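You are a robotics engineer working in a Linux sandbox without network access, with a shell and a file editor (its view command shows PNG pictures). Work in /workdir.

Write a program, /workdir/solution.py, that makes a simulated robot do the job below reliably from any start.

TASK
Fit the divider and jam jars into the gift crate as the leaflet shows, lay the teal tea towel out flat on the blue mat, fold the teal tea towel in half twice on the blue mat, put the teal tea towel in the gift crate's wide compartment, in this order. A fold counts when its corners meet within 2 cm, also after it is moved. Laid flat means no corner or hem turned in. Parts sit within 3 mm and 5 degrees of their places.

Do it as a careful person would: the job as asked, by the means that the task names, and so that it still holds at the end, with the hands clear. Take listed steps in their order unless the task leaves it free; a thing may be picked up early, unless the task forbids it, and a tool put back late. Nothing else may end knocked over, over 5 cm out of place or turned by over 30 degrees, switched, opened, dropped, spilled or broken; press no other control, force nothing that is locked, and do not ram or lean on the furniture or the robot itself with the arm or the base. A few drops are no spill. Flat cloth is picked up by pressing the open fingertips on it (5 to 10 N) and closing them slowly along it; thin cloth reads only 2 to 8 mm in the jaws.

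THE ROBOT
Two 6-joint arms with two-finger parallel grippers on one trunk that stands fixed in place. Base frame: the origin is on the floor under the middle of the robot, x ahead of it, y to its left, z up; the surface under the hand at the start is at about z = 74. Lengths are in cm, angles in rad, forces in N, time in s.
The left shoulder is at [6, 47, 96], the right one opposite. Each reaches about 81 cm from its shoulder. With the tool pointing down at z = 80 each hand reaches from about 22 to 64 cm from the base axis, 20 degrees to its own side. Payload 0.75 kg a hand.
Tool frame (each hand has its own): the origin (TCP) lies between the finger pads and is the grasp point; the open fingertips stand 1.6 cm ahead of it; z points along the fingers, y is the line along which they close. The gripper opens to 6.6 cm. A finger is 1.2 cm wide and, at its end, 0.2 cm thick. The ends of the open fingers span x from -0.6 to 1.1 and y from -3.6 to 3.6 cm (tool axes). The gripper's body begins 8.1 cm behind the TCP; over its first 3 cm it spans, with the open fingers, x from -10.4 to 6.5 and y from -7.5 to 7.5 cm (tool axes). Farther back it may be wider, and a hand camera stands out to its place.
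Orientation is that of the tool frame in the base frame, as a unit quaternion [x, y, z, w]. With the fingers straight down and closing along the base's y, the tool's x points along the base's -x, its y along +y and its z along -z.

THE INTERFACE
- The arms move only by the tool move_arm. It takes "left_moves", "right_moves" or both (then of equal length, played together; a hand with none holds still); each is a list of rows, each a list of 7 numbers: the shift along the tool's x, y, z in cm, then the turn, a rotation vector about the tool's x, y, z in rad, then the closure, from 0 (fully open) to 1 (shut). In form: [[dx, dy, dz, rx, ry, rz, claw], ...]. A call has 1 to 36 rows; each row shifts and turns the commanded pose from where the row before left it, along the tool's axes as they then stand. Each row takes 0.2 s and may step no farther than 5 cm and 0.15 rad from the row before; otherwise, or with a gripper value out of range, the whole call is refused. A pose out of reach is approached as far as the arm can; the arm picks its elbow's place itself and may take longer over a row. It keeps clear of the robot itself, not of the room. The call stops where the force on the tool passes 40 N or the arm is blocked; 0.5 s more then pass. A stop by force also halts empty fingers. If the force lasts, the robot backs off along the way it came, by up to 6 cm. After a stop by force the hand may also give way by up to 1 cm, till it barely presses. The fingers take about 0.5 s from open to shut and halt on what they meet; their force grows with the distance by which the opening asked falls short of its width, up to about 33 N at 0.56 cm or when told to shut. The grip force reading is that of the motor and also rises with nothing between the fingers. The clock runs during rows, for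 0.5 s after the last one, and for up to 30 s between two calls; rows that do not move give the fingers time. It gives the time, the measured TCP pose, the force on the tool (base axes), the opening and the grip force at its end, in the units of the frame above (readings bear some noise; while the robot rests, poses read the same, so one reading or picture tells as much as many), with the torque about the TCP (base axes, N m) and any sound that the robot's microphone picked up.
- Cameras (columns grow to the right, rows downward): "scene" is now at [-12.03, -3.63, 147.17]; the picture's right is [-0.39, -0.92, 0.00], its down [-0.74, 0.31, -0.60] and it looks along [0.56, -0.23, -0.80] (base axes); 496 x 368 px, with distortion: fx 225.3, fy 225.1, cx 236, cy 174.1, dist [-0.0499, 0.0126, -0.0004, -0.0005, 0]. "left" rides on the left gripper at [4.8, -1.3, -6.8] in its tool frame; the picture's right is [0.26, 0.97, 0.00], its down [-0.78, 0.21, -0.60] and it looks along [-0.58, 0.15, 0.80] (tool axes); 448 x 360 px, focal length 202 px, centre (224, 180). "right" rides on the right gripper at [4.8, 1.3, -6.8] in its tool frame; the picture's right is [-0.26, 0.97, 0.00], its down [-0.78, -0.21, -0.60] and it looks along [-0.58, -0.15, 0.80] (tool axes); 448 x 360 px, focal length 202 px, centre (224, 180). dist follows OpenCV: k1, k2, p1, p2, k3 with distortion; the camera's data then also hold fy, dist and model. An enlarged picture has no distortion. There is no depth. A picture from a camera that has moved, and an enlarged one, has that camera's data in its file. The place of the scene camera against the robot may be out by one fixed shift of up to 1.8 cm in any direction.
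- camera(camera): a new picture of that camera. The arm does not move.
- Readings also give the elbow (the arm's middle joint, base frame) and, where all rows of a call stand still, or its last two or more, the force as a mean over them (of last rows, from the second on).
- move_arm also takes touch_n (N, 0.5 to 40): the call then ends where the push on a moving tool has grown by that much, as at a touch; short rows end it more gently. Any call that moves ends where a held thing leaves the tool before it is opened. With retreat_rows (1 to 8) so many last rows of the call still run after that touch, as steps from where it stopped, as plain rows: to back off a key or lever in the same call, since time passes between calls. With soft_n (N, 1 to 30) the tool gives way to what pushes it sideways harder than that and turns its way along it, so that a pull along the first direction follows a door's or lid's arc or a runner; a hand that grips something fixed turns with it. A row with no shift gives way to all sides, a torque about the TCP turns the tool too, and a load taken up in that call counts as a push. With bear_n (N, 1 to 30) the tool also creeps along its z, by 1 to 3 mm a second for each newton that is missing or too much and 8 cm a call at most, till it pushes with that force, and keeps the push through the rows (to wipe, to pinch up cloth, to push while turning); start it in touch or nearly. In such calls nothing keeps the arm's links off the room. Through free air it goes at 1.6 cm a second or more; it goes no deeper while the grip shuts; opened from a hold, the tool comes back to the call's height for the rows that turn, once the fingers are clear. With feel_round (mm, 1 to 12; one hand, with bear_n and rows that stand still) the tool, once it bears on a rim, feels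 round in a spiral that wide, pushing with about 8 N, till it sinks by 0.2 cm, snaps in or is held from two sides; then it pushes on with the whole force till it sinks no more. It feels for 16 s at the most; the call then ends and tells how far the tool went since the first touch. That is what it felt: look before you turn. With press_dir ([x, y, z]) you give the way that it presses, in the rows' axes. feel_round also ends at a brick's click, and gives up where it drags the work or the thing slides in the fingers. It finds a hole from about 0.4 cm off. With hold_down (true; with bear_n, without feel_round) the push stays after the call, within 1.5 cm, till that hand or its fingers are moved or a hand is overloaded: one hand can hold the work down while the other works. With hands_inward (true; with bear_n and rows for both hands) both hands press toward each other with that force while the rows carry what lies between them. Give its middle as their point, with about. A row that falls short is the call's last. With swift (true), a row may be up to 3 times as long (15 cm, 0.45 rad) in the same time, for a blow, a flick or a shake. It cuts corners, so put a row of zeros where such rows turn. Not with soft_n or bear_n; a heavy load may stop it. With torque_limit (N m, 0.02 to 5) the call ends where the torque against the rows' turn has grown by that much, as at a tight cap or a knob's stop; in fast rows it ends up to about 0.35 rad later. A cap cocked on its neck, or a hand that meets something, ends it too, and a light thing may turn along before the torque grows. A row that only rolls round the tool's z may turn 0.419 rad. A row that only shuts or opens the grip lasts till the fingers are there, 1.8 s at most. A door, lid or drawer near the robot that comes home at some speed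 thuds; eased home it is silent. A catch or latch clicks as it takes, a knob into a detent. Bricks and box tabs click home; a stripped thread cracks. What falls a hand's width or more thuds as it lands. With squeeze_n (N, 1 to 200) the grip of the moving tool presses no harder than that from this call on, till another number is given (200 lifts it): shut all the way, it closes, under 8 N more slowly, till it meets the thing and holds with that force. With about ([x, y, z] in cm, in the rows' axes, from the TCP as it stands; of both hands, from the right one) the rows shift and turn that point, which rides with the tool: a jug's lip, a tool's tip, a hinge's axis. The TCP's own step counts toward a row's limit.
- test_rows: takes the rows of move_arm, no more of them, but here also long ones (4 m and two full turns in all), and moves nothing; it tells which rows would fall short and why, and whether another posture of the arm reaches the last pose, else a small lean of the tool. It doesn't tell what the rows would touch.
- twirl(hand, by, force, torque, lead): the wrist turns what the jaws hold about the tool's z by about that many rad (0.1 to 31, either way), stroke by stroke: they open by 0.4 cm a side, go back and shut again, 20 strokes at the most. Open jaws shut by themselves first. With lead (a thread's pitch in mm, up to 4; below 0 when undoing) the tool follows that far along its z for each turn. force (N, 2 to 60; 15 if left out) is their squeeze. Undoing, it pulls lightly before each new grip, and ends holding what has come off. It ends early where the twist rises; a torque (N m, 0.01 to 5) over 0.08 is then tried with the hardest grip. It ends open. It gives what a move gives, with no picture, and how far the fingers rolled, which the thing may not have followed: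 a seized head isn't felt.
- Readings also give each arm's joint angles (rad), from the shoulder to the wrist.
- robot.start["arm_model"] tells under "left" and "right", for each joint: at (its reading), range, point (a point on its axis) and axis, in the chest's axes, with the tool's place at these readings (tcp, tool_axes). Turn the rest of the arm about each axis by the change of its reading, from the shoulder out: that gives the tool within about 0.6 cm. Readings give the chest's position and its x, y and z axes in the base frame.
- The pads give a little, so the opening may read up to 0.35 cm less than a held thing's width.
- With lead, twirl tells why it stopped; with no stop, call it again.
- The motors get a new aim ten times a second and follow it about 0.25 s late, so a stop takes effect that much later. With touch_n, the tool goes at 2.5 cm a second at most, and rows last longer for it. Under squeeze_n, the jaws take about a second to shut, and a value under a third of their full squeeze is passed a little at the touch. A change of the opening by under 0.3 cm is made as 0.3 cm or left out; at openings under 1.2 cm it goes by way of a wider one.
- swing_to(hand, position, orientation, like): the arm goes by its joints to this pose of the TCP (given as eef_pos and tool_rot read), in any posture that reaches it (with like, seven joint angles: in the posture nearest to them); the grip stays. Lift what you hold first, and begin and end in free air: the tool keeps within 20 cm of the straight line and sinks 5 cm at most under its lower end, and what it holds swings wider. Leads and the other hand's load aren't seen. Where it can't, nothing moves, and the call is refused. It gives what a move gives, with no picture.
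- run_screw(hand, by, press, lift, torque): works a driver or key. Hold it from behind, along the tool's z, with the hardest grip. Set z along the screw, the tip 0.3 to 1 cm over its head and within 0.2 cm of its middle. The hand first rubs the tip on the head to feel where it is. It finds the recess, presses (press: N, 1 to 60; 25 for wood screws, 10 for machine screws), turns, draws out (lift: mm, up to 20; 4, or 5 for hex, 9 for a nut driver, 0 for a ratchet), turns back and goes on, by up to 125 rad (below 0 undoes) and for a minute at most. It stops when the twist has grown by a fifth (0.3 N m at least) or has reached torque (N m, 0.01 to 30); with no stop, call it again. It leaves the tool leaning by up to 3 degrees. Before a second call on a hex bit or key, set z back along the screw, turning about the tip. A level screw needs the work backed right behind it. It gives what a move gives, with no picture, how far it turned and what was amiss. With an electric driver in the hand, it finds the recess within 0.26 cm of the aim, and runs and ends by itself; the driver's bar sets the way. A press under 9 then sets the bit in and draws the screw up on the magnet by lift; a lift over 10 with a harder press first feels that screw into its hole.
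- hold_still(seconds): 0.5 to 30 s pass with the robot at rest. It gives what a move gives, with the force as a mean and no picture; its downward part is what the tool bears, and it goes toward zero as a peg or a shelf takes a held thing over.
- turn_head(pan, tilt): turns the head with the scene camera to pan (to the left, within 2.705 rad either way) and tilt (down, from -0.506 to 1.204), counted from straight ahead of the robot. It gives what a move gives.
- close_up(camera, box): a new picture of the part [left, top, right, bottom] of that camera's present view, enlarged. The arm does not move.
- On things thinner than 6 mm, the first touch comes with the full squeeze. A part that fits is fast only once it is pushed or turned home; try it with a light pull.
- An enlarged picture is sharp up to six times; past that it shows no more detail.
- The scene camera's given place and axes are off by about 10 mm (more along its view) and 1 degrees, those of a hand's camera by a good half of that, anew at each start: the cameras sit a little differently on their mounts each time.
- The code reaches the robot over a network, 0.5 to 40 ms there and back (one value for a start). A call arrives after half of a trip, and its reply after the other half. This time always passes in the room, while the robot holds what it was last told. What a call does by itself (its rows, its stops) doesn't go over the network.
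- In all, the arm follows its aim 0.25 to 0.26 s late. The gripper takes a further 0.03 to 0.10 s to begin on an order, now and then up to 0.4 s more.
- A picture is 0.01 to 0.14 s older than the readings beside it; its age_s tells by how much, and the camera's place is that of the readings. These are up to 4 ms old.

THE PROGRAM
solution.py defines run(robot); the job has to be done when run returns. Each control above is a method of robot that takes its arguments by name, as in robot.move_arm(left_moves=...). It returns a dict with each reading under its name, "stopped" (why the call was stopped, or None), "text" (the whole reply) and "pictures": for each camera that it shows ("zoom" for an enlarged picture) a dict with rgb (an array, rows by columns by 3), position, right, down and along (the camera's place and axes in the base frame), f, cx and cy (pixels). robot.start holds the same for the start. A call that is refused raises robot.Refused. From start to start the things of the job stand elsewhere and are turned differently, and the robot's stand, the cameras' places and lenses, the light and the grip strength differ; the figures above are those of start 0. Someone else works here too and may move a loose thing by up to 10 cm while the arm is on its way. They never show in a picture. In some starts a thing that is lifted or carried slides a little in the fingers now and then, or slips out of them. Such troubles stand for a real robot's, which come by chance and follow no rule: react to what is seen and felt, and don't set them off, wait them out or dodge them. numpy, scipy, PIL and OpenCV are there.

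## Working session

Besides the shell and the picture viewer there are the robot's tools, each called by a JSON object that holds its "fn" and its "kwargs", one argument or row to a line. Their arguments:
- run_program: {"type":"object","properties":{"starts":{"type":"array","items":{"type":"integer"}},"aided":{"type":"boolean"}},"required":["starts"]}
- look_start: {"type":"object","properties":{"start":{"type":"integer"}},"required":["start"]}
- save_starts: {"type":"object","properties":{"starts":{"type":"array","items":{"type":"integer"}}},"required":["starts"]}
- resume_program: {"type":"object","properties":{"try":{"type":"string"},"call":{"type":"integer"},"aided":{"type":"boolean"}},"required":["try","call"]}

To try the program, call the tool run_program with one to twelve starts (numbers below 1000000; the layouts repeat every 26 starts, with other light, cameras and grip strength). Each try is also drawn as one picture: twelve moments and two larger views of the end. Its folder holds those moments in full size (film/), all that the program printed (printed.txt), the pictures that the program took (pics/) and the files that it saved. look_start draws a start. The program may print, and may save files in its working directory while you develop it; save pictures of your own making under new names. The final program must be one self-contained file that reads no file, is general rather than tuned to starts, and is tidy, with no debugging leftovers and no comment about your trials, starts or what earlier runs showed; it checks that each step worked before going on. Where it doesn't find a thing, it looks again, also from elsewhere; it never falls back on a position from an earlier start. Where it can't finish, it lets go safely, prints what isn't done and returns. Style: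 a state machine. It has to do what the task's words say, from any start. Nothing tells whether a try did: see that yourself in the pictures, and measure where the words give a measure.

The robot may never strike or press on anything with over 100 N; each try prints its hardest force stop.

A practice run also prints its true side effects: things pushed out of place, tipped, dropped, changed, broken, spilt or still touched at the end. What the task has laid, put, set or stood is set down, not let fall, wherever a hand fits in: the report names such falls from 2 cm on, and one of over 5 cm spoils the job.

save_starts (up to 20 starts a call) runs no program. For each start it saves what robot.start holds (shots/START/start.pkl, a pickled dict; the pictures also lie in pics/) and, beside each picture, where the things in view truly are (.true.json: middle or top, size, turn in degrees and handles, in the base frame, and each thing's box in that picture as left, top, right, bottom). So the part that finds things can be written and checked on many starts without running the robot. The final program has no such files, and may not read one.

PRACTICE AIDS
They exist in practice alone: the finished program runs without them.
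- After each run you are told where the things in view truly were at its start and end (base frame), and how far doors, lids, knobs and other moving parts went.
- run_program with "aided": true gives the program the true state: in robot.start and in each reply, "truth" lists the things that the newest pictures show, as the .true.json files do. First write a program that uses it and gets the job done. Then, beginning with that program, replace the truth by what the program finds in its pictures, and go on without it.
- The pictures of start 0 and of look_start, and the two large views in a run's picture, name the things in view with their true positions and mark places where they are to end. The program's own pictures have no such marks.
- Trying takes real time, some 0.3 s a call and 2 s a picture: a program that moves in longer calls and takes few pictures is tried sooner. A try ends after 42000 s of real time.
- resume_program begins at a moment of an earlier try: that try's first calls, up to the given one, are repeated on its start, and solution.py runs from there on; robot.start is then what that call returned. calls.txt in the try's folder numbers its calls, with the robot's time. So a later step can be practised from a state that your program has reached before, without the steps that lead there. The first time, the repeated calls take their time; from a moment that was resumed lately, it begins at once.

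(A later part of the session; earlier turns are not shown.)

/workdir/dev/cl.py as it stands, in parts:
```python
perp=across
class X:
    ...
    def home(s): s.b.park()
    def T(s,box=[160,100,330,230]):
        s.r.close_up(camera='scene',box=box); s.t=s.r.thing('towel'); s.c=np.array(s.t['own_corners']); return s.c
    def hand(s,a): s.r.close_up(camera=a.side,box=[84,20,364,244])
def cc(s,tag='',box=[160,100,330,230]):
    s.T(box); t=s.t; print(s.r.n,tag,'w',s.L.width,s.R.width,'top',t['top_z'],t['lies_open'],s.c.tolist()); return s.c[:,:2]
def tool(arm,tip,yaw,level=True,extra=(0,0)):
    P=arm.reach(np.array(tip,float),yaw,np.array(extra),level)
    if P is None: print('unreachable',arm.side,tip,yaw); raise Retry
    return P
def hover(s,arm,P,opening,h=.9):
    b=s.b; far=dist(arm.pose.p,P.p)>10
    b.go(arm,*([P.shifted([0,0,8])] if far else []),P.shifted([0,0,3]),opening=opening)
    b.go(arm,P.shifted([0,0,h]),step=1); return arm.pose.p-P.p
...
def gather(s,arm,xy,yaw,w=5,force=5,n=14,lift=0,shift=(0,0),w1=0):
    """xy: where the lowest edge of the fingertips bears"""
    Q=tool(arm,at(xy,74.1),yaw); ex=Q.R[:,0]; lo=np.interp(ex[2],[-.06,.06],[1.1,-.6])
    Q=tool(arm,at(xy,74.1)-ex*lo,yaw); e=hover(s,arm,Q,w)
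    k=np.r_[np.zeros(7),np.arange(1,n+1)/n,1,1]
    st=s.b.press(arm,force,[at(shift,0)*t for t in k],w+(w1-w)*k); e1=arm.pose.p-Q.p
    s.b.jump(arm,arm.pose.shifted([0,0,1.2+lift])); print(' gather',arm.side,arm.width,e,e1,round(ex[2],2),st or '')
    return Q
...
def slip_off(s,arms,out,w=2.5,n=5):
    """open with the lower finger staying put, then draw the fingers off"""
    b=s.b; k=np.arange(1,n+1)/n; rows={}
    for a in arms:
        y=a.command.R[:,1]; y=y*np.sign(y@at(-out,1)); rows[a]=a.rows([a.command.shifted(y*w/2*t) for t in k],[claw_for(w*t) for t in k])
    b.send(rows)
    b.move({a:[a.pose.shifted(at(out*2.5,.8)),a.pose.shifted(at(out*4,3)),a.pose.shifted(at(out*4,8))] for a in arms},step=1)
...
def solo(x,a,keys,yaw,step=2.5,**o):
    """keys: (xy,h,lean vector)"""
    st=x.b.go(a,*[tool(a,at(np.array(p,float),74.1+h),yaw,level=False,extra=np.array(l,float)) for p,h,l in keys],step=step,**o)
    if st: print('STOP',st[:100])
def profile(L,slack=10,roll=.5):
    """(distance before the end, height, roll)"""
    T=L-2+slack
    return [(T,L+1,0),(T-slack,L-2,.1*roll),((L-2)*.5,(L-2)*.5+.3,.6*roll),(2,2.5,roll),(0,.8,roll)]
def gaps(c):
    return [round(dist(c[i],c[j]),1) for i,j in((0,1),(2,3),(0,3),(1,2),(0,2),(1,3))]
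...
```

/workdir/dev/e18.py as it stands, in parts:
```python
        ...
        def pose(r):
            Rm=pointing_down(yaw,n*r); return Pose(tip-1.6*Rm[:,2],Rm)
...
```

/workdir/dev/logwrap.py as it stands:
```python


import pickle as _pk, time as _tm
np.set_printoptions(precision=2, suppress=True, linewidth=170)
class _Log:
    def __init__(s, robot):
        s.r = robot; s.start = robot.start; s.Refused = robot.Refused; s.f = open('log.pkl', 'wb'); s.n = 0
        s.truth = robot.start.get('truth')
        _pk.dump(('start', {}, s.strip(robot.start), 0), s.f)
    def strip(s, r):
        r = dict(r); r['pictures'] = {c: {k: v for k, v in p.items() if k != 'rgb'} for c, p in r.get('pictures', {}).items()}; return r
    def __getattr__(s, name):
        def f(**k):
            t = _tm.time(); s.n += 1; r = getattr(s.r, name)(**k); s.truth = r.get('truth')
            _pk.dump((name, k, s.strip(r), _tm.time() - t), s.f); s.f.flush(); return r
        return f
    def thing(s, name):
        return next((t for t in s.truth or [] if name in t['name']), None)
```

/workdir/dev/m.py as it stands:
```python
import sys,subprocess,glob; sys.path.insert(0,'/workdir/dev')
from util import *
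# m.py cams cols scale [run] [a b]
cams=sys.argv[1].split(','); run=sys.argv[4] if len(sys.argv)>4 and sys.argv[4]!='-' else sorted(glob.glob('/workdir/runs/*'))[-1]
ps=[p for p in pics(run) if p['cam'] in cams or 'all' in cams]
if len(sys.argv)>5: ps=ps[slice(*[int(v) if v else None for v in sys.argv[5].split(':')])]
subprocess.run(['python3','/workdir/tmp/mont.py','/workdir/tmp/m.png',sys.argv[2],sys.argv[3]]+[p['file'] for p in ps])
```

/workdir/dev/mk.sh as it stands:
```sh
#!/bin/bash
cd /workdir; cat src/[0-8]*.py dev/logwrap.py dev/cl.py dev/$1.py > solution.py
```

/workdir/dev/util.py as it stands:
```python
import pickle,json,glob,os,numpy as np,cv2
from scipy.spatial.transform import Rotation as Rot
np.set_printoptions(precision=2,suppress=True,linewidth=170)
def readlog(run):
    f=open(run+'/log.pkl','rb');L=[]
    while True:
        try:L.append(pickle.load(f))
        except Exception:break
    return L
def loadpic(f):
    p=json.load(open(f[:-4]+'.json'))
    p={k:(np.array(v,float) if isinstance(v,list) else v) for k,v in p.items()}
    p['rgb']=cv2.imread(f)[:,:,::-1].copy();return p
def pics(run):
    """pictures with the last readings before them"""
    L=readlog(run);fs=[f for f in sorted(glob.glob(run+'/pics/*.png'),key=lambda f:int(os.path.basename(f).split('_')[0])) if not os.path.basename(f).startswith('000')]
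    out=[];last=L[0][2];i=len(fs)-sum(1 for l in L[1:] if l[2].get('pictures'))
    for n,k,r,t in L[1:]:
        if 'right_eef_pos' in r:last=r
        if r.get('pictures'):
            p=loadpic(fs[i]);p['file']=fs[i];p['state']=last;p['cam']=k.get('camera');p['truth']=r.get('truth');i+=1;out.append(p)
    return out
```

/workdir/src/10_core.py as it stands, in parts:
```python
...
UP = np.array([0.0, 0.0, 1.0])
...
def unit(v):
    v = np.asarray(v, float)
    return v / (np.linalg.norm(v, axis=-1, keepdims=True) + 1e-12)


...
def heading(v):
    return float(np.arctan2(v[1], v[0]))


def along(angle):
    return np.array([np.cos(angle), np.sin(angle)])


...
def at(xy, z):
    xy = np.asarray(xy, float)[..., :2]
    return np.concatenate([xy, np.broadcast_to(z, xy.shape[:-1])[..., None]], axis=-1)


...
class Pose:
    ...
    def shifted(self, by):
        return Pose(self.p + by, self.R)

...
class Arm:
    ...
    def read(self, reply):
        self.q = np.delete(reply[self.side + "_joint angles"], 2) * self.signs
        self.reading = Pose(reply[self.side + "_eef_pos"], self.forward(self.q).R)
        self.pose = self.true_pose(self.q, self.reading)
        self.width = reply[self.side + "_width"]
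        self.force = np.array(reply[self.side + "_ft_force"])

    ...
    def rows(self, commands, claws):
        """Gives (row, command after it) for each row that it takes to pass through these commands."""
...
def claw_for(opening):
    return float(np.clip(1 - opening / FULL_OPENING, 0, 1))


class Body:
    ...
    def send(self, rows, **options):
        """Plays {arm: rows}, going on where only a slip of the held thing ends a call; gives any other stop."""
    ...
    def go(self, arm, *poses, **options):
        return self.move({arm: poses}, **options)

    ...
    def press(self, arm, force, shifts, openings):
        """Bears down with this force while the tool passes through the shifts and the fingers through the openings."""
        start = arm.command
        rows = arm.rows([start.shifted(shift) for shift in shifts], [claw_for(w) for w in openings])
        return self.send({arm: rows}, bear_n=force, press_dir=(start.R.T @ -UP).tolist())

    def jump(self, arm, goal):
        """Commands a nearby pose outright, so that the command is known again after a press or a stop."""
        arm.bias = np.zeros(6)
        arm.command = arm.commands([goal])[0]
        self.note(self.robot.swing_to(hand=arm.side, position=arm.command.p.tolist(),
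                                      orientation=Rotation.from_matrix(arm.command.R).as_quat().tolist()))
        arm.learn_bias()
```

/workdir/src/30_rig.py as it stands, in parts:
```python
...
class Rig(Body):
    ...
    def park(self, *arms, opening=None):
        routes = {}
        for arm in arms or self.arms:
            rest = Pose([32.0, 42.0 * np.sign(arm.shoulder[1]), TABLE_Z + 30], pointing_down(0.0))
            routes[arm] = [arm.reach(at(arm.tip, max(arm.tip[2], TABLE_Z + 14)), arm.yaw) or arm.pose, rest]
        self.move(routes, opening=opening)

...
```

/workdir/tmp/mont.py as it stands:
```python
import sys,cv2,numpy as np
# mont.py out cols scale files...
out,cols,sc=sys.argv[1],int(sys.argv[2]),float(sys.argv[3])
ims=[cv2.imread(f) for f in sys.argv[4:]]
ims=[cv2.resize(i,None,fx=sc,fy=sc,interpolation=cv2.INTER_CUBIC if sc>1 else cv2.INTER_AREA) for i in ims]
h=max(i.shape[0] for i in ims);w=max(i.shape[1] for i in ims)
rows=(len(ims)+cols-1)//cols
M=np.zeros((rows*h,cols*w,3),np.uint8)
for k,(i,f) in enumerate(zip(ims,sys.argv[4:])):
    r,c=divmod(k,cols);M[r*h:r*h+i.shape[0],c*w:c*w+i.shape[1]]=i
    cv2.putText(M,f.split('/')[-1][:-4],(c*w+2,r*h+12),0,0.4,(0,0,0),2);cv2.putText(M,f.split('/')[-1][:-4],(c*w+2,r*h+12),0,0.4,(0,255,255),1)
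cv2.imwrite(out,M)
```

View /workdir/tmp/m.png

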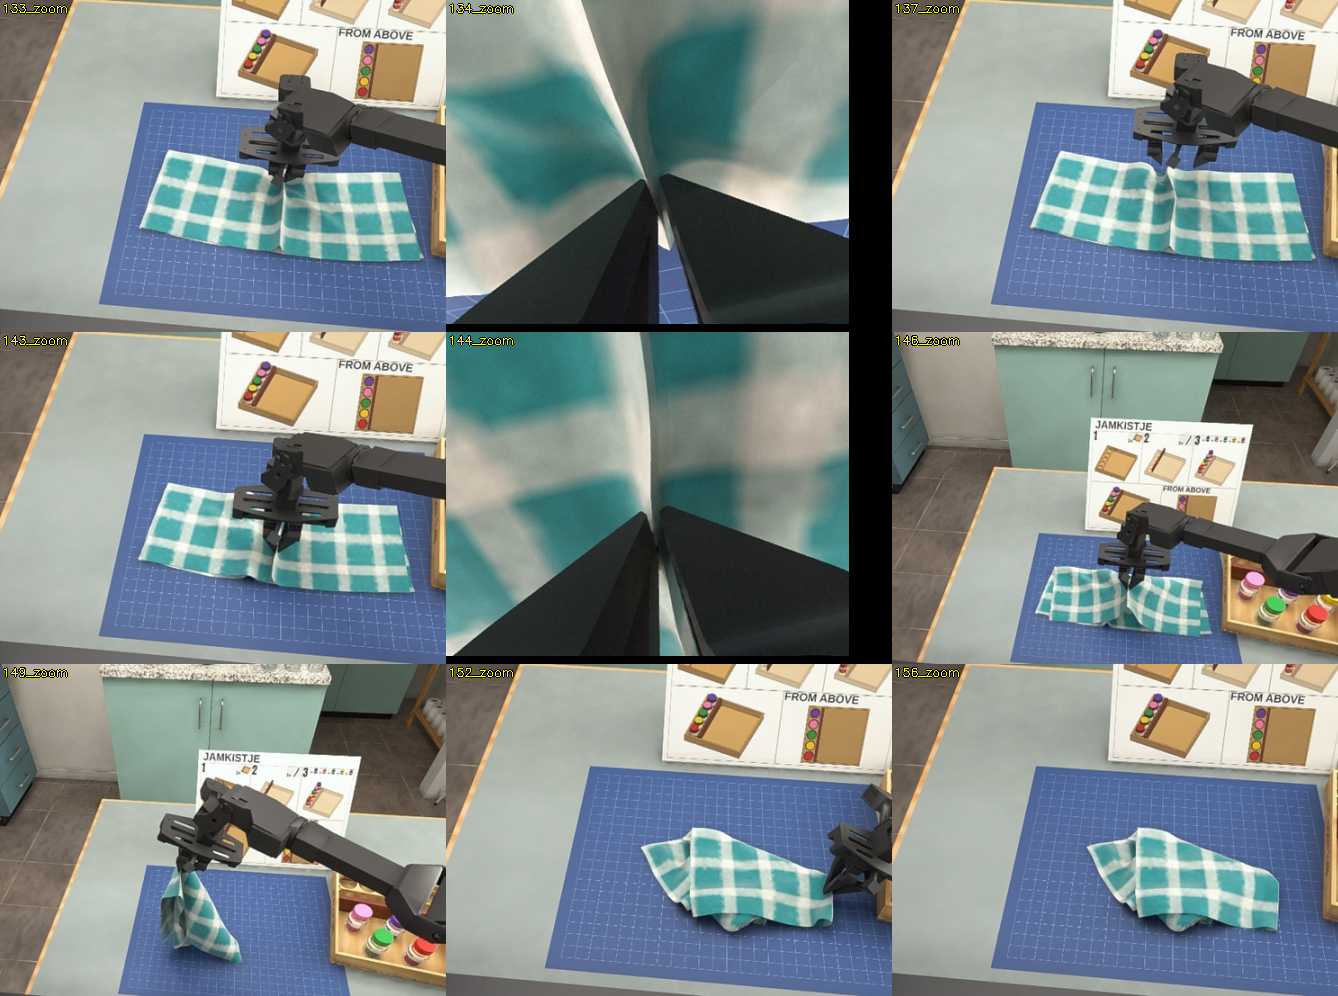

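```bash
cd /workdir && cat >> dev/cl.py <<'EOF'
def variant():
    p='/workdir/tmp/variant'; n=int(open(p).read()); open(p,'w').write(str(n+1)); print('VARIANT',n); return n
def strip_frame(c):
    hem=c.mean(0); u=unit(c[0]+c[1]-c[2]-c[3]); return hem,u,-perp(u)
def hang_lay(x,m,yaw,lay=-np.pi/2,end=(40,-22),slack=10,L=20.5,W=[150,20,370,220]):
    R=x.R; Z=(0,0); v=along(lay); P=profile(L,slack); end=np.array(end,float); y2=lay+np.pi/2
    solo(x,R,[(m,24,Z)],yaw,1.5); solo(x,R,[(end-v*P[0][0],24,Z)],y2); cc(x,'24',W)
    solo(x,R,[(end-v*s,z,-v*r) for s,z,r in P],y2,1.5)
    slip_off(x,(R,),v); x.home(); c=cc(x,'rel'); print(gaps(c)); return c
EOF
cat > dev/e34.py <<'EOF'
def run(robot):
    x=X(robot); b=x.b; L,R=b.arms; V=variant()
    c=x.T()[:,:2]; hem,u,d=strip_frame(c); yaw=heading(d); m=hem+8*d
    def g(p,w,f,**k):
        gather(x,R,p,yaw,w,f,**k); c1=x.T()[:,:2]; print('  moved',(c1-c)@u,(c1-c)@d); x.hand(R)
    if V==0: g(m,6.6,2)
    if V==1: g(m,6.6,14)
    if V==2:
        for i in range(4):
            g(m,6.6,4,w1=2.5); b.go(R,R.pose.shifted([0,0,3]))
        g(m,6.6,3)
    if R.width>.28: hang_lay(x,m,yaw)
EOF
echo 0 > tmp/variant; bash dev/mk.sh e34
```

```text
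(no output)
```

{"fn": "resume_program", "kwargs": {
  "try": "runs/043_start0",
  "call": 99,
  "aided": true
}}

```text
start 0: the program ran to its end; ended at 171 s after 10 calls; force stops 0; side effects: jc towel is still touched; picture: runs/046_start0/film.png
truly, at the start (base frame, cm): crate divider middle [51.5, -46.5, 77.0], turned 170.0 degrees; strawberry jam jar middle [39.1, -49.0, 78.0], turned 170.0 degrees; quince jam jar middle [44.8, -54.3, 78.0], turned 170.0 degrees; gooseberry jam jar middle [40.6, -40.1, 78.0], turned 170.0 degrees; rhubarb jam jar middle [47.7, -37.0, 78.0], turned 170.0 degrees; blackberry jam jar middle [46.2, -45.6, 78.0], turned 170.0 degrees; teal tea towel middle [45.3, 19.8, 75.5], its own corners [[56.1, 5.2, 74.1], [66.2, 19.0, 74.1], [25.9, 18.1, 74.1], [34.6, 8.8, 74.1]], 37% lying open; blue mat top [45.0, -7.0, 74.0], turned -90.0 degrees; gift crate's wide compartment top [45.5, -45.5, 74.6], turned 170.0 degrees; gift crate middle [49.0, -46.1, 76.1], turned 170.0 degrees
truly, at the end (base frame, cm): crate divider middle [51.5, -46.5, 77.0], turned 170.0 degrees; strawberry jam jar middle [39.1, -49.0, 78.0], turned 170.0 degrees; quince jam jar middle [44.8, -54.3, 78.0], turned 170.0 degrees; gooseberry jam jar middle [40.6, -40.1, 78.0], turned 170.0 degrees; rhubarb jam jar middle [47.7, -37.0, 78.0], turned 170.0 degrees; blackberry jam jar middle [46.2, -45.6, 78.0], turned 170.0 degrees; teal tea towel middle [42.1, -6.6, 74.4], its own corners [[35.2, 14.5, 74.1], [35.0, 13.9, 74.4], [33.7, -26.6, 74.3], [34.1, -27.3, 74.2]], 45% lying open; blue mat top [45.0, -7.0, 74.0], turned -90.0 degrees; jam gift leaflet middle [78.0, -15.4, 87.3], turned -90.0 degrees; gift crate middle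 [49.0, -46.1, 76.1], turned 170.0 degrees
VARIANT 0
 gather right 0.22 [ 0.01 -0.07  0.86] [0.29 0.3  0.2 ] 0.0 
  moved [-1.49 -2.49  2.    1.8 ] [ 0.62  0.54 -0.03  0.07]
```

{"fn": "resume_program", "kwargs": {
  "try": "runs/043_start0",
  "call": 99,
  "aided": true
}}

```text
start 0: the program ran to its end; ended at 176 s after 10 calls; force stops 0; side effects: jc towel is still touched; picture: runs/047_start0/film.png
truly, at the start (base frame, cm): crate divider middle [51.5, -46.5, 77.0], turned 170.0 degrees; strawberry jam jar middle [39.1, -49.0, 78.0], turned 170.0 degrees; quince jam jar middle [44.8, -54.3, 78.0], turned 170.0 degrees; gooseberry jam jar middle [40.6, -40.1, 78.0], turned 170.0 degrees; rhubarb jam jar middle [47.7, -37.0, 78.0], turned 170.0 degrees; blackberry jam jar middle [46.2, -45.6, 78.0], turned 170.0 degrees; teal tea towel middle [45.3, 19.8, 75.5], its own corners [[56.1, 5.2, 74.1], [66.2, 19.0, 74.1], [25.9, 18.1, 74.1], [34.6, 8.8, 74.1]], 37% lying open; blue mat top [45.0, -7.0, 74.0], turned -90.0 degrees; gift crate's wide compartment top [45.5, -45.5, 74.6], turned 170.0 degrees; gift crate middle [49.0, -46.1, 76.1], turned 170.0 degrees
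truly, at the end (base frame, cm): strawberry jam jar middle [39.1, -49.0, 78.0], turned 170.0 degrees; quince jam jar middle [44.8, -54.3, 78.0], turned 170.0 degrees; gooseberry jam jar middle [40.6, -40.1, 78.0], turned 170.0 degrees; rhubarb jam jar middle [47.7, -37.0, 78.0], turned 170.0 degrees; blackberry jam jar middle [46.2, -45.6, 78.0], turned 170.0 degrees; teal tea towel middle [42.3, -5.5, 74.3], its own corners [[35.1, 16.3, 74.1], [34.5, 14.9, 74.4], [34.0, -25.9, 74.2], [34.4, -26.4, 74.2]], 46% lying open; blue mat top [45.0, -7.0, 74.0], turned -90.0 degrees; jam gift leaflet middle [78.0, -15.4, 87.3], turned -90.0 degrees; gift crate middle [49.0, -46.1, 76.1], turned 170.0 degrees
VARIANT 1
 gather right 0.22 [ 0.01 -0.07  0.86] [1.   0.76 0.12] 0.0 
  moved [ 0.31 -1.5   2.7   2.71] [0.5  0.02 0.26 0.36]
```

{"fn": "resume_program", "kwargs": {
  "try": "runs/043_start0",
  "call": 99,
  "aided": true
}}

```text
start 0: the program ran to its end; ended at 229 s after 47 calls; force stops 0; side effects: none; picture: runs/048_start0/film.png
truly, at the start (base frame, cm): crate divider middle [51.5, -46.5, 77.0], turned 170.0 degrees; strawberry jam jar middle [39.1, -49.0, 78.0], turned 170.0 degrees; quince jam jar middle [44.8, -54.3, 78.0], turned 170.0 degrees; gooseberry jam jar middle [40.6, -40.1, 78.0], turned 170.0 degrees; rhubarb jam jar middle [47.7, -37.0, 78.0], turned 170.0 degrees; blackberry jam jar middle [46.2, -45.6, 78.0], turned 170.0 degrees; teal tea towel middle [45.3, 19.8, 75.5], its own corners [[56.1, 5.2, 74.1], [66.2, 19.0, 74.1], [25.9, 18.1, 74.1], [34.6, 8.8, 74.1]], 37% lying open; blue mat top [45.0, -7.0, 74.0], turned -90.0 degrees; gift crate's wide compartment top [45.5, -45.5, 74.6], turned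 170.0 degrees; gift crate middle [49.0, -46.1, 76.1], turned 170.0 degrees
truly, at the end (base frame, cm): crate divider middle [51.5, -46.5, 77.0], turned 170.0 degrees; strawberry jam jar middle [39.1, -49.0, 78.0], turned 170.0 degrees; quince jam jar middle [44.8, -54.3, 78.0], turned 170.0 degrees; gooseberry jam jar middle [40.6, -40.1, 78.0], turned 170.0 degrees; rhubarb jam jar middle [47.7, -37.0, 78.0], turned 170.0 degrees; blackberry jam jar middle [46.2, -45.6, 78.0], turned 170.0 degrees; teal tea towel middle [40.2, -17.6, 74.8], its own corners [[33.8, -4.6, 74.1], [32.2, -7.2, 74.2], [32.0, -10.6, 74.1], [34.6, -6.7, 74.1]], 25% lying open; blue mat top [45.0, -7.0, 74.0], turned -90.0 degrees; gift crate's wide compartment top [45.5, -45.5, 74.6], turned 170.0 degrees; gift crate middle [49.0, -46.1, 76.1], turned 170.0 degrees
VARIANT 2
 gather right 2.45 [ 0.01 -0.07  0.88] [0.37 0.34 0.14] 0.0 
  moved [-0.6 -1.7  2.4  1.2] [ 0.21 -0.07 -0.34  0.28]
 gather right 2.59 [0.27 0.   1.67] [ 0.49 -0.02  0.12] 0.0 
  moved [-1.6  -3.4   4.4   3.01] [ 0.32 -0.05 -0.17  0.65]
 gather right 2.38 [-0.02  0.02  1.18] [0.17 0.1  0.12] 0.0 
  moved [-3.29 -5.3   6.    4.61] [ 0.45 -0.12  0.01  0.93]
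 gather right 2.34 [0.09 0.31 1.63] [0.43 0.14 0.35] 0.0 
  moved [-2.79 -5.1   7.7   6.11] [ 0.44 -0.12 -0.22  0.81]
 gather right 1.33 [0.02 0.17 1.36] [0.16 0.09 0.14] 0.0 
  moved [-4.79 -7.5   9.29  7.91] [ 0.57 -0.18 -0.74  0.38]
42 24 w 2.48 1.3 top 102.6 0.08 [[37.1, 10.2, 80.4], [35.6, 10.2, 82.7], [35.7, 6.2, 83.4], [37.4, 9.0, 81.5]]
47 rel w 2.48 2.52 top 77.7 0.25 [[33.8, -4.6, 74.1], [32.2, -7.2, 74.2], [32.0, -10.6, 74.1], [34.6, -6.7, 74.1]]
[3.1, 4.7, 2.2, 3.4, 6.3, 2.5]
```

```bash
cd /workdir && python3 dev/m.py all 4 0.75 - 1:
```

```text
(no output)
```

View /workdir/tmp/m.png

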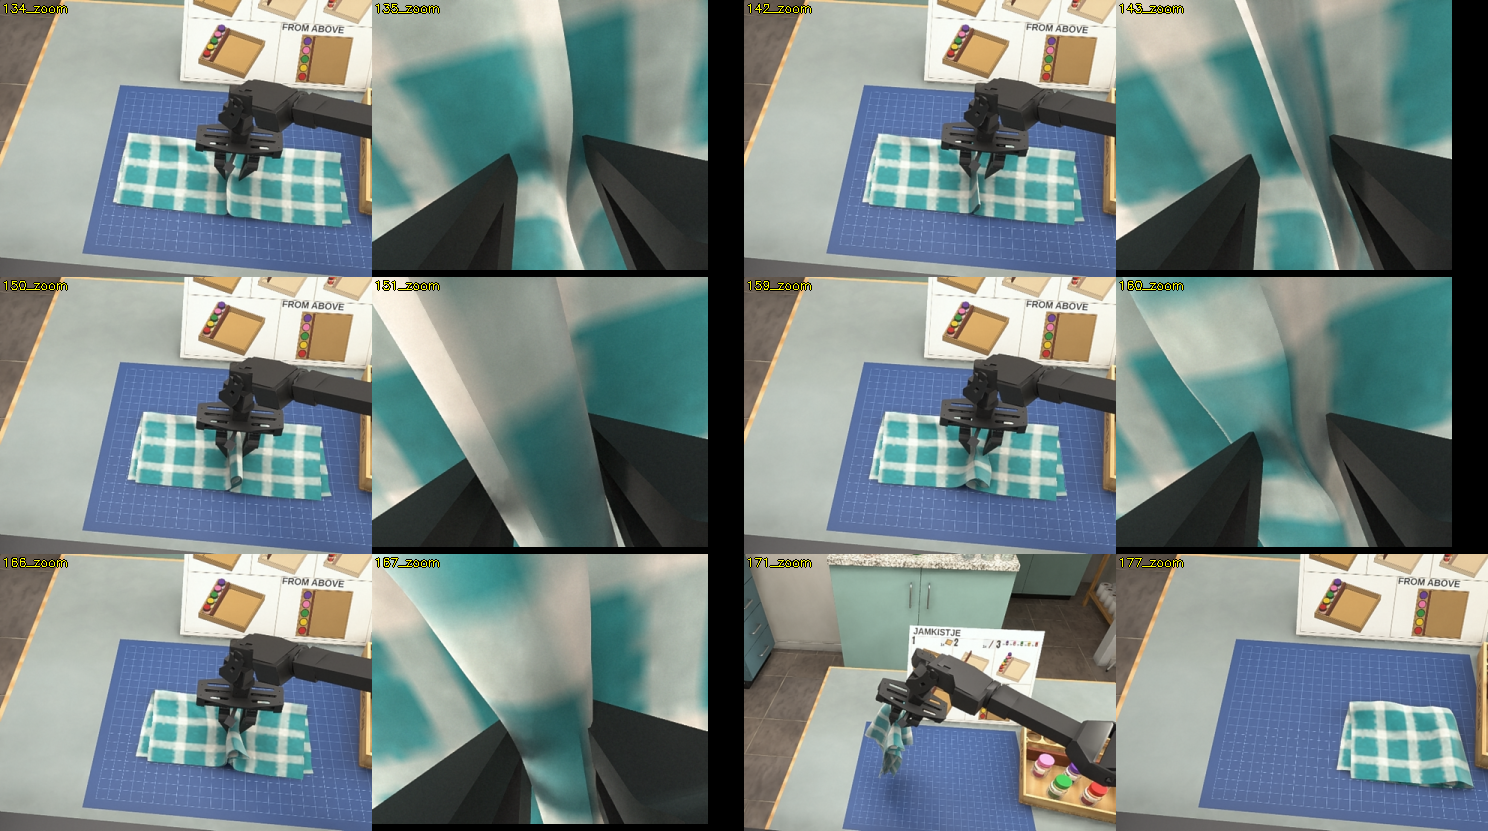

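```bash
cd /workdir && cat >> dev/cl.py <<'EOF'
def lower_pose(arm,xy,v,yaw,roll,w,h=0.):
    """tool whose outer (lower) fingertip is at xy, h above the mat, leaning toward v"""
    P=tool(arm,at(xy,74.1+h),yaw,level=True,extra=v*roll); y=P.R[:,1]*np.sign(P.R[:,1]@at(v,1))
    P=tool(arm,at(xy,74.1+h)+y*w/2,yaw,level=True,extra=v*roll)
    low=min(0,P.R[2,0]*1.1,-P.R[2,0]*.6)
    return P.shifted([0,0,-low+.2*np.sin(roll)]),y
def scoop(x,arm,E,v,yaw,roll=.6,w=5,depth=2.,force=2,back=1.5,trace=None,n=8):
    b=x.b; P,y=lower_pose(arm,E-v*back,v,yaw,roll,w); e=hover(x,arm,P,w,.7)
    path=[np.zeros(3)]*5+[at(v*(back+depth)*t,0) for t in np.arange(1,n+1)/n]
    if trace is not None:
        m=int(np.linalg.norm(trace)/.6); path+=[path[-1]+at(trace*t,0) for t in np.arange(1,m+1)/m]
    st=b.press(arm,force,path,[w]*len(path)); e1=arm.pose.p-P.p-path[-1]; x.hand(arm)
    k=np.arange(1,7)/6
    b.send({arm:arm.rows([arm.command.shifted(-y*w/2*t+UP*.25) for t in k]+[arm.command.shifted(-y*w/2+UP*.25)]*2,[claw_for(w*(1-t)) for t in k]+[1,1])})
    b.jump(arm,arm.pose.shifted([0,0,1.5])); print(' scoop',arm.side,arm.width,e,e1,st or '')
EOF
cat > dev/e35.py <<'EOF'
def run(robot):
    x=X(robot); b=x.b; L,R=b.arms; W=[150,20,370,220]
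    c=cc(x); print(x.t['corners']); E=np.array([42.5,-17.5]); v=along(np.pi/2)
    scoop(x,R,E,v,0.,depth=3,back=2.5); cc(x,'held'); x.hand(R)
    solo(x,R,[(E+v*4,8,v*.4),(E+v*12,18,v*.1),(E+v*14,25,(0,0))],0.,1.5); cc(x,'hang',W)
    b.go(L,tool(L,[36,22,92],-1.3,level=False,extra=along(-1.3)*.6)); x.r.camera(camera='left'); b.park(L)
    vv=-v; P=profile(20.5,10); end=np.array([40,-24.])
    solo(x,R,[(end-vv*P[0][0],25,(0,0))]+[(end-vv*s,z,-vv*r) for s,z,r in P],0.,1.5)
    slip_off(x,(R,),vv); x.home(); c=cc(x,'rel'); print(gaps(c))
EOF
bash dev/mk.sh e35; tail -1 runs/042_start0/calls.txt; python3 - <<'EOF'
import json
for s in range(26):
    t={a['name']:a for a in json.load(open(f'/workdir/shots/{s}/pics/000_scene.true.json'))['things']}
    c=t.get('gift crate'); m=t.get('blue mat'); l=[v for k,v in t.items() if 'leaflet' in k]
    print(s,c and (c['centre'][:2],c['yaw']),m and m['top'][:2],l and l[0]['centre'][:2],end=' | ' if s%2==0 else '\n')
EOF
```

```text
144 212.9 s close_up
0 ([49.0, -46.1], 170.0) [45.0, -7.0] [] | 1 ([40.2, -47.1], -14.0) [45.0, -7.0] []
2 ([53.1, -40.7], -5.0) [45.0, 3.0] [] | 3 ([41.2, -47.6], 91.0) [45.0, -7.0] [75.8, -32.7]
4 ([43.0, -50.5], -90.0) [45.0, -7.0] [] | 5 ([47.9, -52.1], -99.0) [45.0, -7.0] []
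6 ([44.4, -48.0], 58.0) [45.0, -7.0] [] | 7 ([54.0, -42.3], -86.0) [45.0, 3.0] []
8 ([47.2, -44.1], -175.0) [45.0, -7.0] [] | 9 ([51.5, -45.9], 24.0) [45.0, -7.0] []
10 ([45.3, -46.8], 140.0) [45.0, -7.0] [] | 11 ([49.6, -49.9], 135.0) [45.0, -7.0] []
12 ([45.3, -47.7], -103.0) [45.0, -7.0] [] | 13 ([54.0, -48.6], -107.0) [45.0, -7.0] []
14 ([45.0, -46.3], -80.0) [45.0, -7.0] [] | 15 ([50.1, -51.3], 111.0) [45.0, -7.0] []
16 ([46.6, -44.2], -99.0) [40.0, -2.0] [] | 17 ([43.0, -50.5], -90.0) [45.0, -7.0] []
18 ([49.0, -45.2], -95.0) [45.0, -7.0] [] | 19 ([46.3, -48.2], 139.0) [45.0, -7.0] []
20 ([45.6, -45.9], -104.0) [40.0, -7.0] [] | 21 ([43.0, -40.5], -90.0) [45.0, 3.0] []
22 ([41.5, -45.8], 91.0) [45.0, -7.0] [] | 23 ([41.6, -45.8], -161.0) [45.0, -7.0] []
24 ([40.0, -45.0], 170.0) [45.0, -7.0] [] | 25 ([43.4, -46.6], -66.0) [45.0, -7.0] []
```

{"fn": "resume_program", "kwargs": {
  "try": "runs/042_start0",
  "call": 144,
  "aided": true
}}

```text
start 0: the program ran to its end; ended at 251 s after 21 calls; force stops 0; side effects: none; picture: runs/049_start0/film.png
truly, at the start (base frame, cm): crate divider middle [51.5, -46.5, 77.0], turned 170.0 degrees; strawberry jam jar middle [39.1, -49.0, 78.0], turned 170.0 degrees; quince jam jar middle [44.8, -54.3, 78.0], turned 170.0 degrees; gooseberry jam jar middle [40.6, -40.1, 78.0], turned 170.0 degrees; rhubarb jam jar middle [47.7, -37.0, 78.0], turned 170.0 degrees; blackberry jam jar middle [46.2, -45.6, 78.0], turned 170.0 degrees; teal tea towel middle [45.3, 19.8, 75.5], its own corners [[56.1, 5.2, 74.1], [66.2, 19.0, 74.1], [25.9, 18.1, 74.1], [34.6, 8.8, 74.1]], 37% lying open; blue mat top [45.0, -7.0, 74.0], turned -90.0 degrees; gift crate's wide compartment top [45.5, -45.5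, 74.6], turned 170.0 degrees; gift crate middle [49.0, -46.1, 76.1], turned 170.0 degrees
truly, at the end (base frame, cm): crate divider middle [51.5, -46.5, 77.0], turned 170.0 degrees; strawberry jam jar middle [39.1, -49.0, 78.0], turned 170.0 degrees; quince jam jar middle [44.8, -54.3, 78.0], turned 170.0 degrees; gooseberry jam jar middle [40.6, -40.1, 78.0], turned 170.0 degrees; rhubarb jam jar middle [47.7, -37.0, 78.0], turned 170.0 degrees; blackberry jam jar middle [46.2, -45.6, 78.0], turned 170.0 degrees; teal tea towel middle [40.6, -15.5, 74.7], its own corners [[33.8, -2.1, 74.5], [32.4, -4.8, 74.4], [30.9, -9.3, 74.1], [34.9, -4.2, 74.1]], 27% lying open; blue mat top [45.0, -7.0, 74.0], turned -90.0 degrees; gift crate's wide compartment top [45.5, -45.5, 74.6], turned 170.0 degrees; gift crate middle [49.0, -46.1, 76.1], turned 170.0 degrees
3  w 3.96 2.52 top 78.1 0.25 [[34.8, 5.2, 74.1], [35.3, 4.4, 74.3], [35.2, -0.5, 74.1], [37.7, 5.1, 74.1]]
[[51.5, 4.0, 74.7], [34.8, 5.2, 74.1], [36.3, -19.9, 75.7], [50.6, -16.6, 76.6]]
 scoop right 0.29 [-0.03  0.04  0.7 ] [-0.51 -0.33  0.04] 
10 held w 3.96 0.29 top 79.0 0.24 [[34.9, 6.6, 74.1], [34.8, 4.7, 74.4], [35.2, 1.3, 74.1], [37.7, 6.6, 74.1]]
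13 hang w 3.96 0.29 top 101.2 0.08 [[38.0, 0.6, 76.4], [36.6, 0.5, 79.2], [36.8, -5.3, 80.2], [38.6, -1.8, 76.6]]
21 rel w 3.96 2.56 top 78.5 0.27 [[33.8, -2.1, 74.5], [32.4, -4.8, 74.4], [30.9, -9.3, 74.1], [34.9, -4.2, 74.1]]
[3.0, 6.5, 2.4, 4.7, 7.8, 2.6]
```

```bash
cd /workdir && python3 dev/m.py all 3 0.9 - 1:
```

```text
(no output)
```

View /workdir/tmp/m.png

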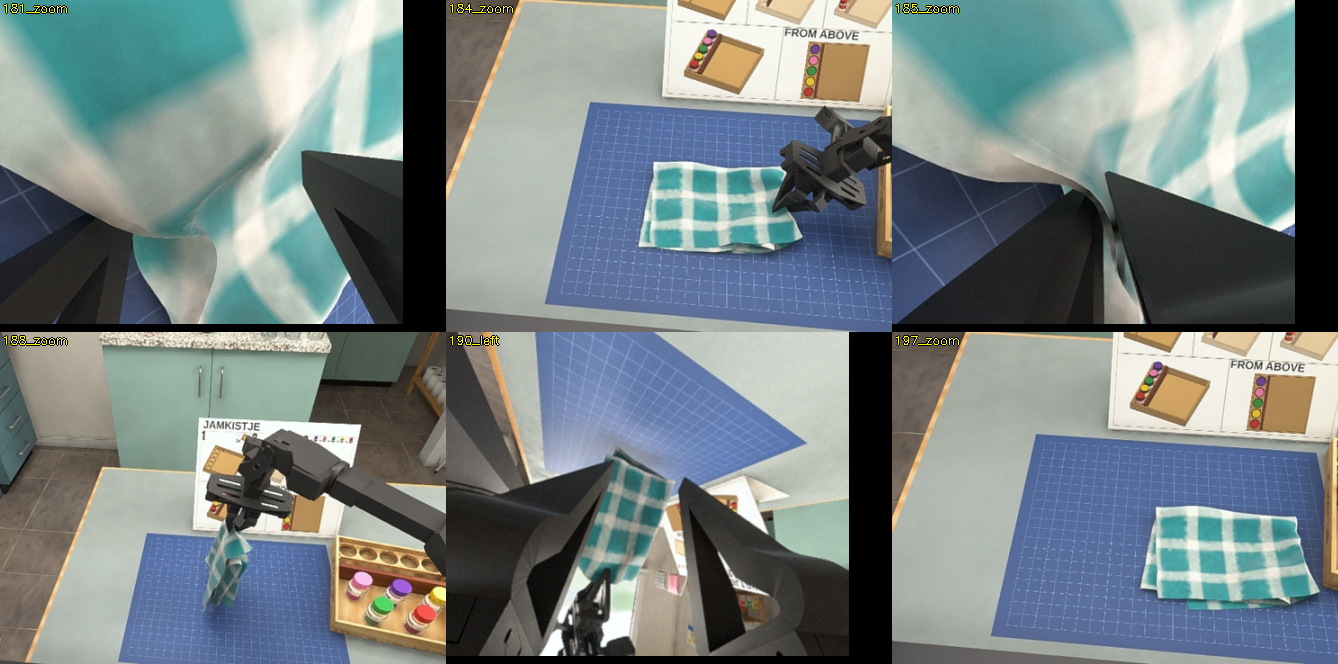

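```bash
cd /workdir && cat >> dev/cl.py <<'EOF'
def hang_lay(x,m,yaw,lay=-np.pi/2,end=(40,-25),slack=5,L=20.5,drag=12,hd=1.5,roll=.6,W=[150,20,370,220]):
    R=x.R; Z=(0,0); v=along(lay); P=profile(L,slack,roll); end=np.array(end,float); y2=lay+np.pi/2; e0=end-v*drag
    solo(x,R,[(m,L+3.5,Z)],yaw,1.5); solo(x,R,[(e0-v*P[0][0],L+3.5,Z)],y2); cc(x,'24',W)
    solo(x,R,[(e0-v*s,max(z,hd),-v*r) for s,z,r in P],y2,1.5); print(gaps(cc(x,'down')))
    solo(x,R,[(end,hd,-v*roll),(end,.8,-v*roll)],y2,1.5); print(gaps(cc(x,'dragged')))
    slip_off(x,(R,),v); x.home(); c=cc(x,'rel'); print(gaps(c)); return c
EOF
cat > dev/e34.py <<'EOF'
def run(robot):
    x=X(robot); b=x.b; L,R=b.arms; V=variant()
    c=x.T()[:,:2]; hem,u,d=strip_frame(c); yaw=heading(d); m=hem+6*d
    def g(p,w,f,**k):
        gather(x,R,p,yaw,w,f,**k); c1=x.T()[:,:2]; print('  moved',(c1-c)@u,(c1-c)@d)
        if k: b.go(R,R.pose.shifted([0,0,4]))
    if V==0:
        g(hem+15*d,6.6,3,w1=2.); g(hem+13*d,6.6,3,w1=2.); g(m,6.6,2)
    if V==1:
        g(m,6.6,3,w1=2.); g(m,6.6,2)
    x.hand(R)
    if R.width>.3: hang_lay(x,m,yaw,L=19)
EOF
echo 0 > tmp/variant; bash dev/mk.sh e34
```

```text
(no output)
```

{"fn": "resume_program", "kwargs": {
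  "try": "runs/043_start0",
  "call": 99,
  "aided": true
}}

```text
start 0: the program ran to its end; ended at 218 s after 32 calls; force stops 0; side effects: none; picture: runs/050_start0/film.png
truly, at the start (base frame, cm): crate divider middle [51.5, -46.5, 77.0], turned 170.0 degrees; strawberry jam jar middle [39.1, -49.0, 78.0], turned 170.0 degrees; quince jam jar middle [44.8, -54.3, 78.0], turned 170.0 degrees; gooseberry jam jar middle [40.6, -40.1, 78.0], turned 170.0 degrees; rhubarb jam jar middle [47.7, -37.0, 78.0], turned 170.0 degrees; blackberry jam jar middle [46.2, -45.6, 78.0], turned 170.0 degrees; teal tea towel middle [45.3, 19.8, 75.5], its own corners [[56.1, 5.2, 74.1], [66.2, 19.0, 74.1], [25.9, 18.1, 74.1], [34.6, 8.8, 74.1]], 37% lying open; blue mat top [45.0, -7.0, 74.0], turned -90.0 degrees; gift crate's wide compartment top [45.5, -45.5, 74.6], turned 170.0 degrees; gift crate middle [49.0, -46.1, 76.1], turned 170.0 degrees
truly, at the end (base frame, cm): crate divider middle [51.5, -47.0, 77.0], turned 172.0 degrees; strawberry jam jar middle [39.2, -49.7, 78.0], turned 172.0 degrees; quince jam jar middle [45.0, -54.9, 78.0], turned 172.0 degrees; gooseberry jam jar middle [40.6, -40.9, 78.0], turned 171.0 degrees; rhubarb jam jar middle [47.6, -37.5, 78.0], turned 172.0 degrees; blackberry jam jar middle [46.3, -46.2, 78.0], turned 172.0 degrees; teal tea towel middle [42.6, -17.4, 74.5], its own corners [[36.6, -5.3, 74.2], [36.3, -5.7, 74.7], [35.5, -6.7, 74.1], [37.9, -5.0, 74.1]], 26% lying open; blue mat top [45.0, -7.0, 74.0], turned -90.0 degrees; gift crate's wide compartment top [45.5, -46.1, 74.6], turned 172.0 degrees; gift crate middle [49.1, -46.6, 76.1], turned 172.0 degrees
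VARIANT 0
 gather right 1.84 [-0.01 -0.    0.96] [0.04 0.04 0.1 ] -0.24 
  moved [-0.47 -0.67  0.53  0.43] [2.01 2.21 1.99 1.89]
 gather right 1.91 [0.1  0.08 1.66] [ 0.28 -0.    0.14] -0.16 
  moved [-0.96 -1.15  1.56  1.46] [2.82 3.02 3.68 3.68]
 gather right 0.36 [-0.    0.13  1.64] [-0.06  0.29  0.16] 0.0 
  moved [-2.85 -3.34  3.55  3.35] [3.44 3.65 3.05 2.95]
24 24 w 2.48 0.36 top 100.5 0.09 [[38.5, 10.7, 77.2], [38.2, 11.3, 77.9], [37.9, 8.0, 77.1], [38.9, 10.6, 77.2]]
26 down w 2.48 0.36 top 78.7 0.24 [[36.4, 6.7, 74.2], [36.1, 6.3, 74.7], [35.2, 5.2, 74.1], [37.7, 6.9, 74.1]]
[0.5, 3.0, 1.3, 1.4, 1.9, 1.7]
28 dragged w 2.48 0.36 top 78.3 0.24 [[36.6, -5.3, 74.2], [36.3, -5.7, 74.7], [35.5, -6.7, 74.1], [37.9, -5.1, 74.1]]
[0.5, 2.9, 1.3, 1.3, 1.8, 1.7]
32 rel w 2.48 2.52 top 76.5 0.26 [[36.6, -5.3, 74.2], [36.3, -5.7, 74.7], [35.5, -6.7, 74.1], [37.9, -5.0, 74.1]]
[0.5, 2.9, 1.3, 1.3, 1.8, 1.7]
```

{"fn": "resume_program", "kwargs": {
  "try": "runs/043_start0",
  "call": 99,
  "aided": true
}}

```text
start 0: the program ran to its end; ended at 204 s after 27 calls; force stops 0; side effects: none; picture: runs/051_start0/film.png
truly, at the start (base frame, cm): crate divider middle [51.5, -46.5, 77.0], turned 170.0 degrees; strawberry jam jar middle [39.1, -49.0, 78.0], turned 170.0 degrees; quince jam jar middle [44.8, -54.3, 78.0], turned 170.0 degrees; gooseberry jam jar middle [40.6, -40.1, 78.0], turned 170.0 degrees; rhubarb jam jar middle [47.7, -37.0, 78.0], turned 170.0 degrees; blackberry jam jar middle [46.2, -45.6, 78.0], turned 170.0 degrees; teal tea towel middle [45.3, 19.8, 75.5], its own corners [[56.1, 5.2, 74.1], [66.2, 19.0, 74.1], [25.9, 18.1, 74.1], [34.6, 8.8, 74.1]], 37% lying open; blue mat top [45.0, -7.0, 74.0], turned -90.0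 degrees; gift crate's wide compartment top [45.5, -45.5, 74.6], turned 170.0 degrees; gift crate middle [49.0, -46.1, 76.1], turned 170.0 degrees
truly, at the end (base frame, cm): crate divider middle [51.4, -47.1, 77.0], turned 172.0 degrees; strawberry jam jar middle [39.1, -49.9, 78.0], turned 172.0 degrees; quince jam jar middle [44.9, -55.1, 78.0], turned 172.0 degrees; gooseberry jam jar middle [40.5, -41.0, 78.0], turned 172.0 degrees; rhubarb jam jar middle [47.5, -37.7, 78.0], turned 172.0 degrees; blackberry jam jar middle [46.2, -46.4, 78.0], turned 172.0 degrees; teal tea towel middle [41.3, -17.1, 74.9], its own corners [[33.4, -6.5, 74.1], [33.3, -6.3, 74.4], [33.6, -7.7, 74.1], [34.3, -6.1, 74.1]], 26% lying open; blue mat top [45.0, -7.0, 74.0], turned -90.0 degrees; gift crate's wide compartment top [45.4, -46.3, 74.6], turned 172.0 degrees; gift crate middle [49.0, -46.8, 76.1], turned 172.0 degrees
VARIANT 1
 gather right 1.84 [-0.04 -0.06  0.93] [0.08 0.07 0.13] 0.0 
  moved [-1.81 -1.91  2.19  2.19] [-0.67 -0.67 -0.53 -0.53]
 gather right 0.32 [-0.01 -0.05  0.99] [0.13 0.21 0.12] 0.0 
  moved [-4.02 -4.21  4.29  4.29] [-0.94 -0.83 -0.77 -0.77]
19 24 w 2.48 0.32 top 100.6 0.09 [[37.2, 12.3, 77.9], [37.7, 13.1, 77.9], [37.8, 10.7, 77.1], [37.7, 12.7, 77.6]]
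21 down w 2.48 0.32 top 78.9 0.24 [[33.3, 5.9, 74.1], [33.3, 6.0, 74.4], [33.6, 4.5, 74.1], [34.2, 6.2, 74.1]]
[0.1, 1.8, 0.9, 1.5, 1.4, 0.9]
23 dragged w 2.48 0.32 top 78.5 0.24 [[33.4, -6.5, 74.2], [33.3, -6.4, 74.4], [33.6, -7.7, 74.1], [34.3, -6.1, 74.1]]
[0.1, 1.7, 1.0, 1.3, 1.2, 1.0]
27 rel w 2.48 2.48 top 77.4 0.26 [[33.4, -6.5, 74.1], [33.3, -6.3, 74.4], [33.6, -7.7, 74.1], [34.3, -6.1, 74.1]]
[0.2, 1.7, 1.0, 1.4, 1.2, 1.0]
```

```bash
cd /workdir && python3 dev/m.py all 4 0.85 - 1:
```

```text
(no output)
```

View /workdir/tmp/m.png

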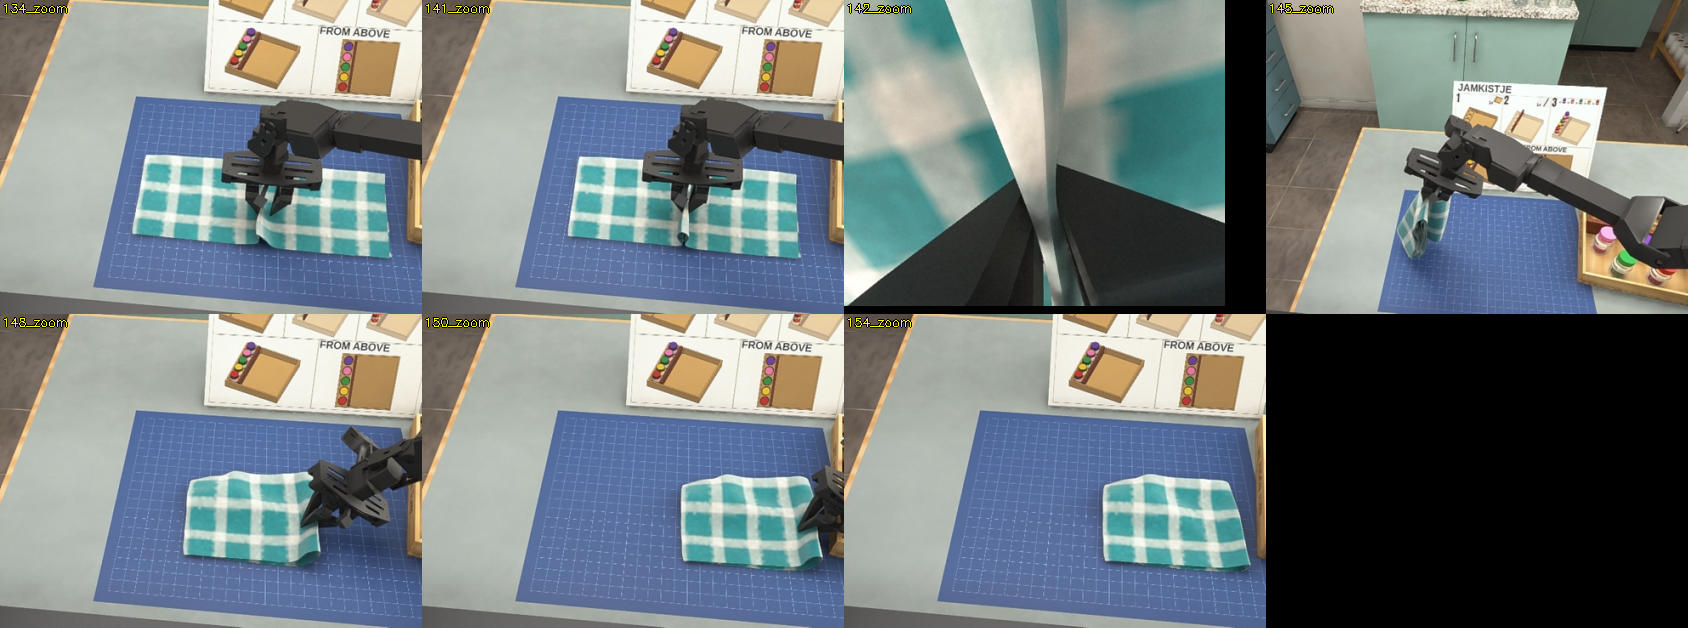

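```bash
cd /workdir && cat > dev/e34.py <<'EOF'
def run(robot):
    x=X(robot); b=x.b; L,R=b.arms; V=variant()
    inset,F,off=[(4.5,3,0),(7.2,3,.3),(6,7,-.3),(9.5,3,0)][V]
    c=x.T()[:,:2]; hem,u,d=strip_frame(c); yaw=heading(d); m=hem+inset*d+off*u
    def g(p,w,f,**k):
        gather(x,R,p,yaw,w,f,**k); c1=x.T()[:,:2]; print('  moved',(c1-c)@u,(c1-c)@d)
        if k: b.go(R,R.pose.shifted([0,0,4]))
    g(m,6.6,F,w1=2.); g(m,6.6,2)
    if R.width>.28: hang_lay(x,m,yaw,L=18.5,end=(40,-14),drag=1)
EOF
echo 0 > tmp/variant; bash dev/mk.sh e34
```

```text
(no output)
```

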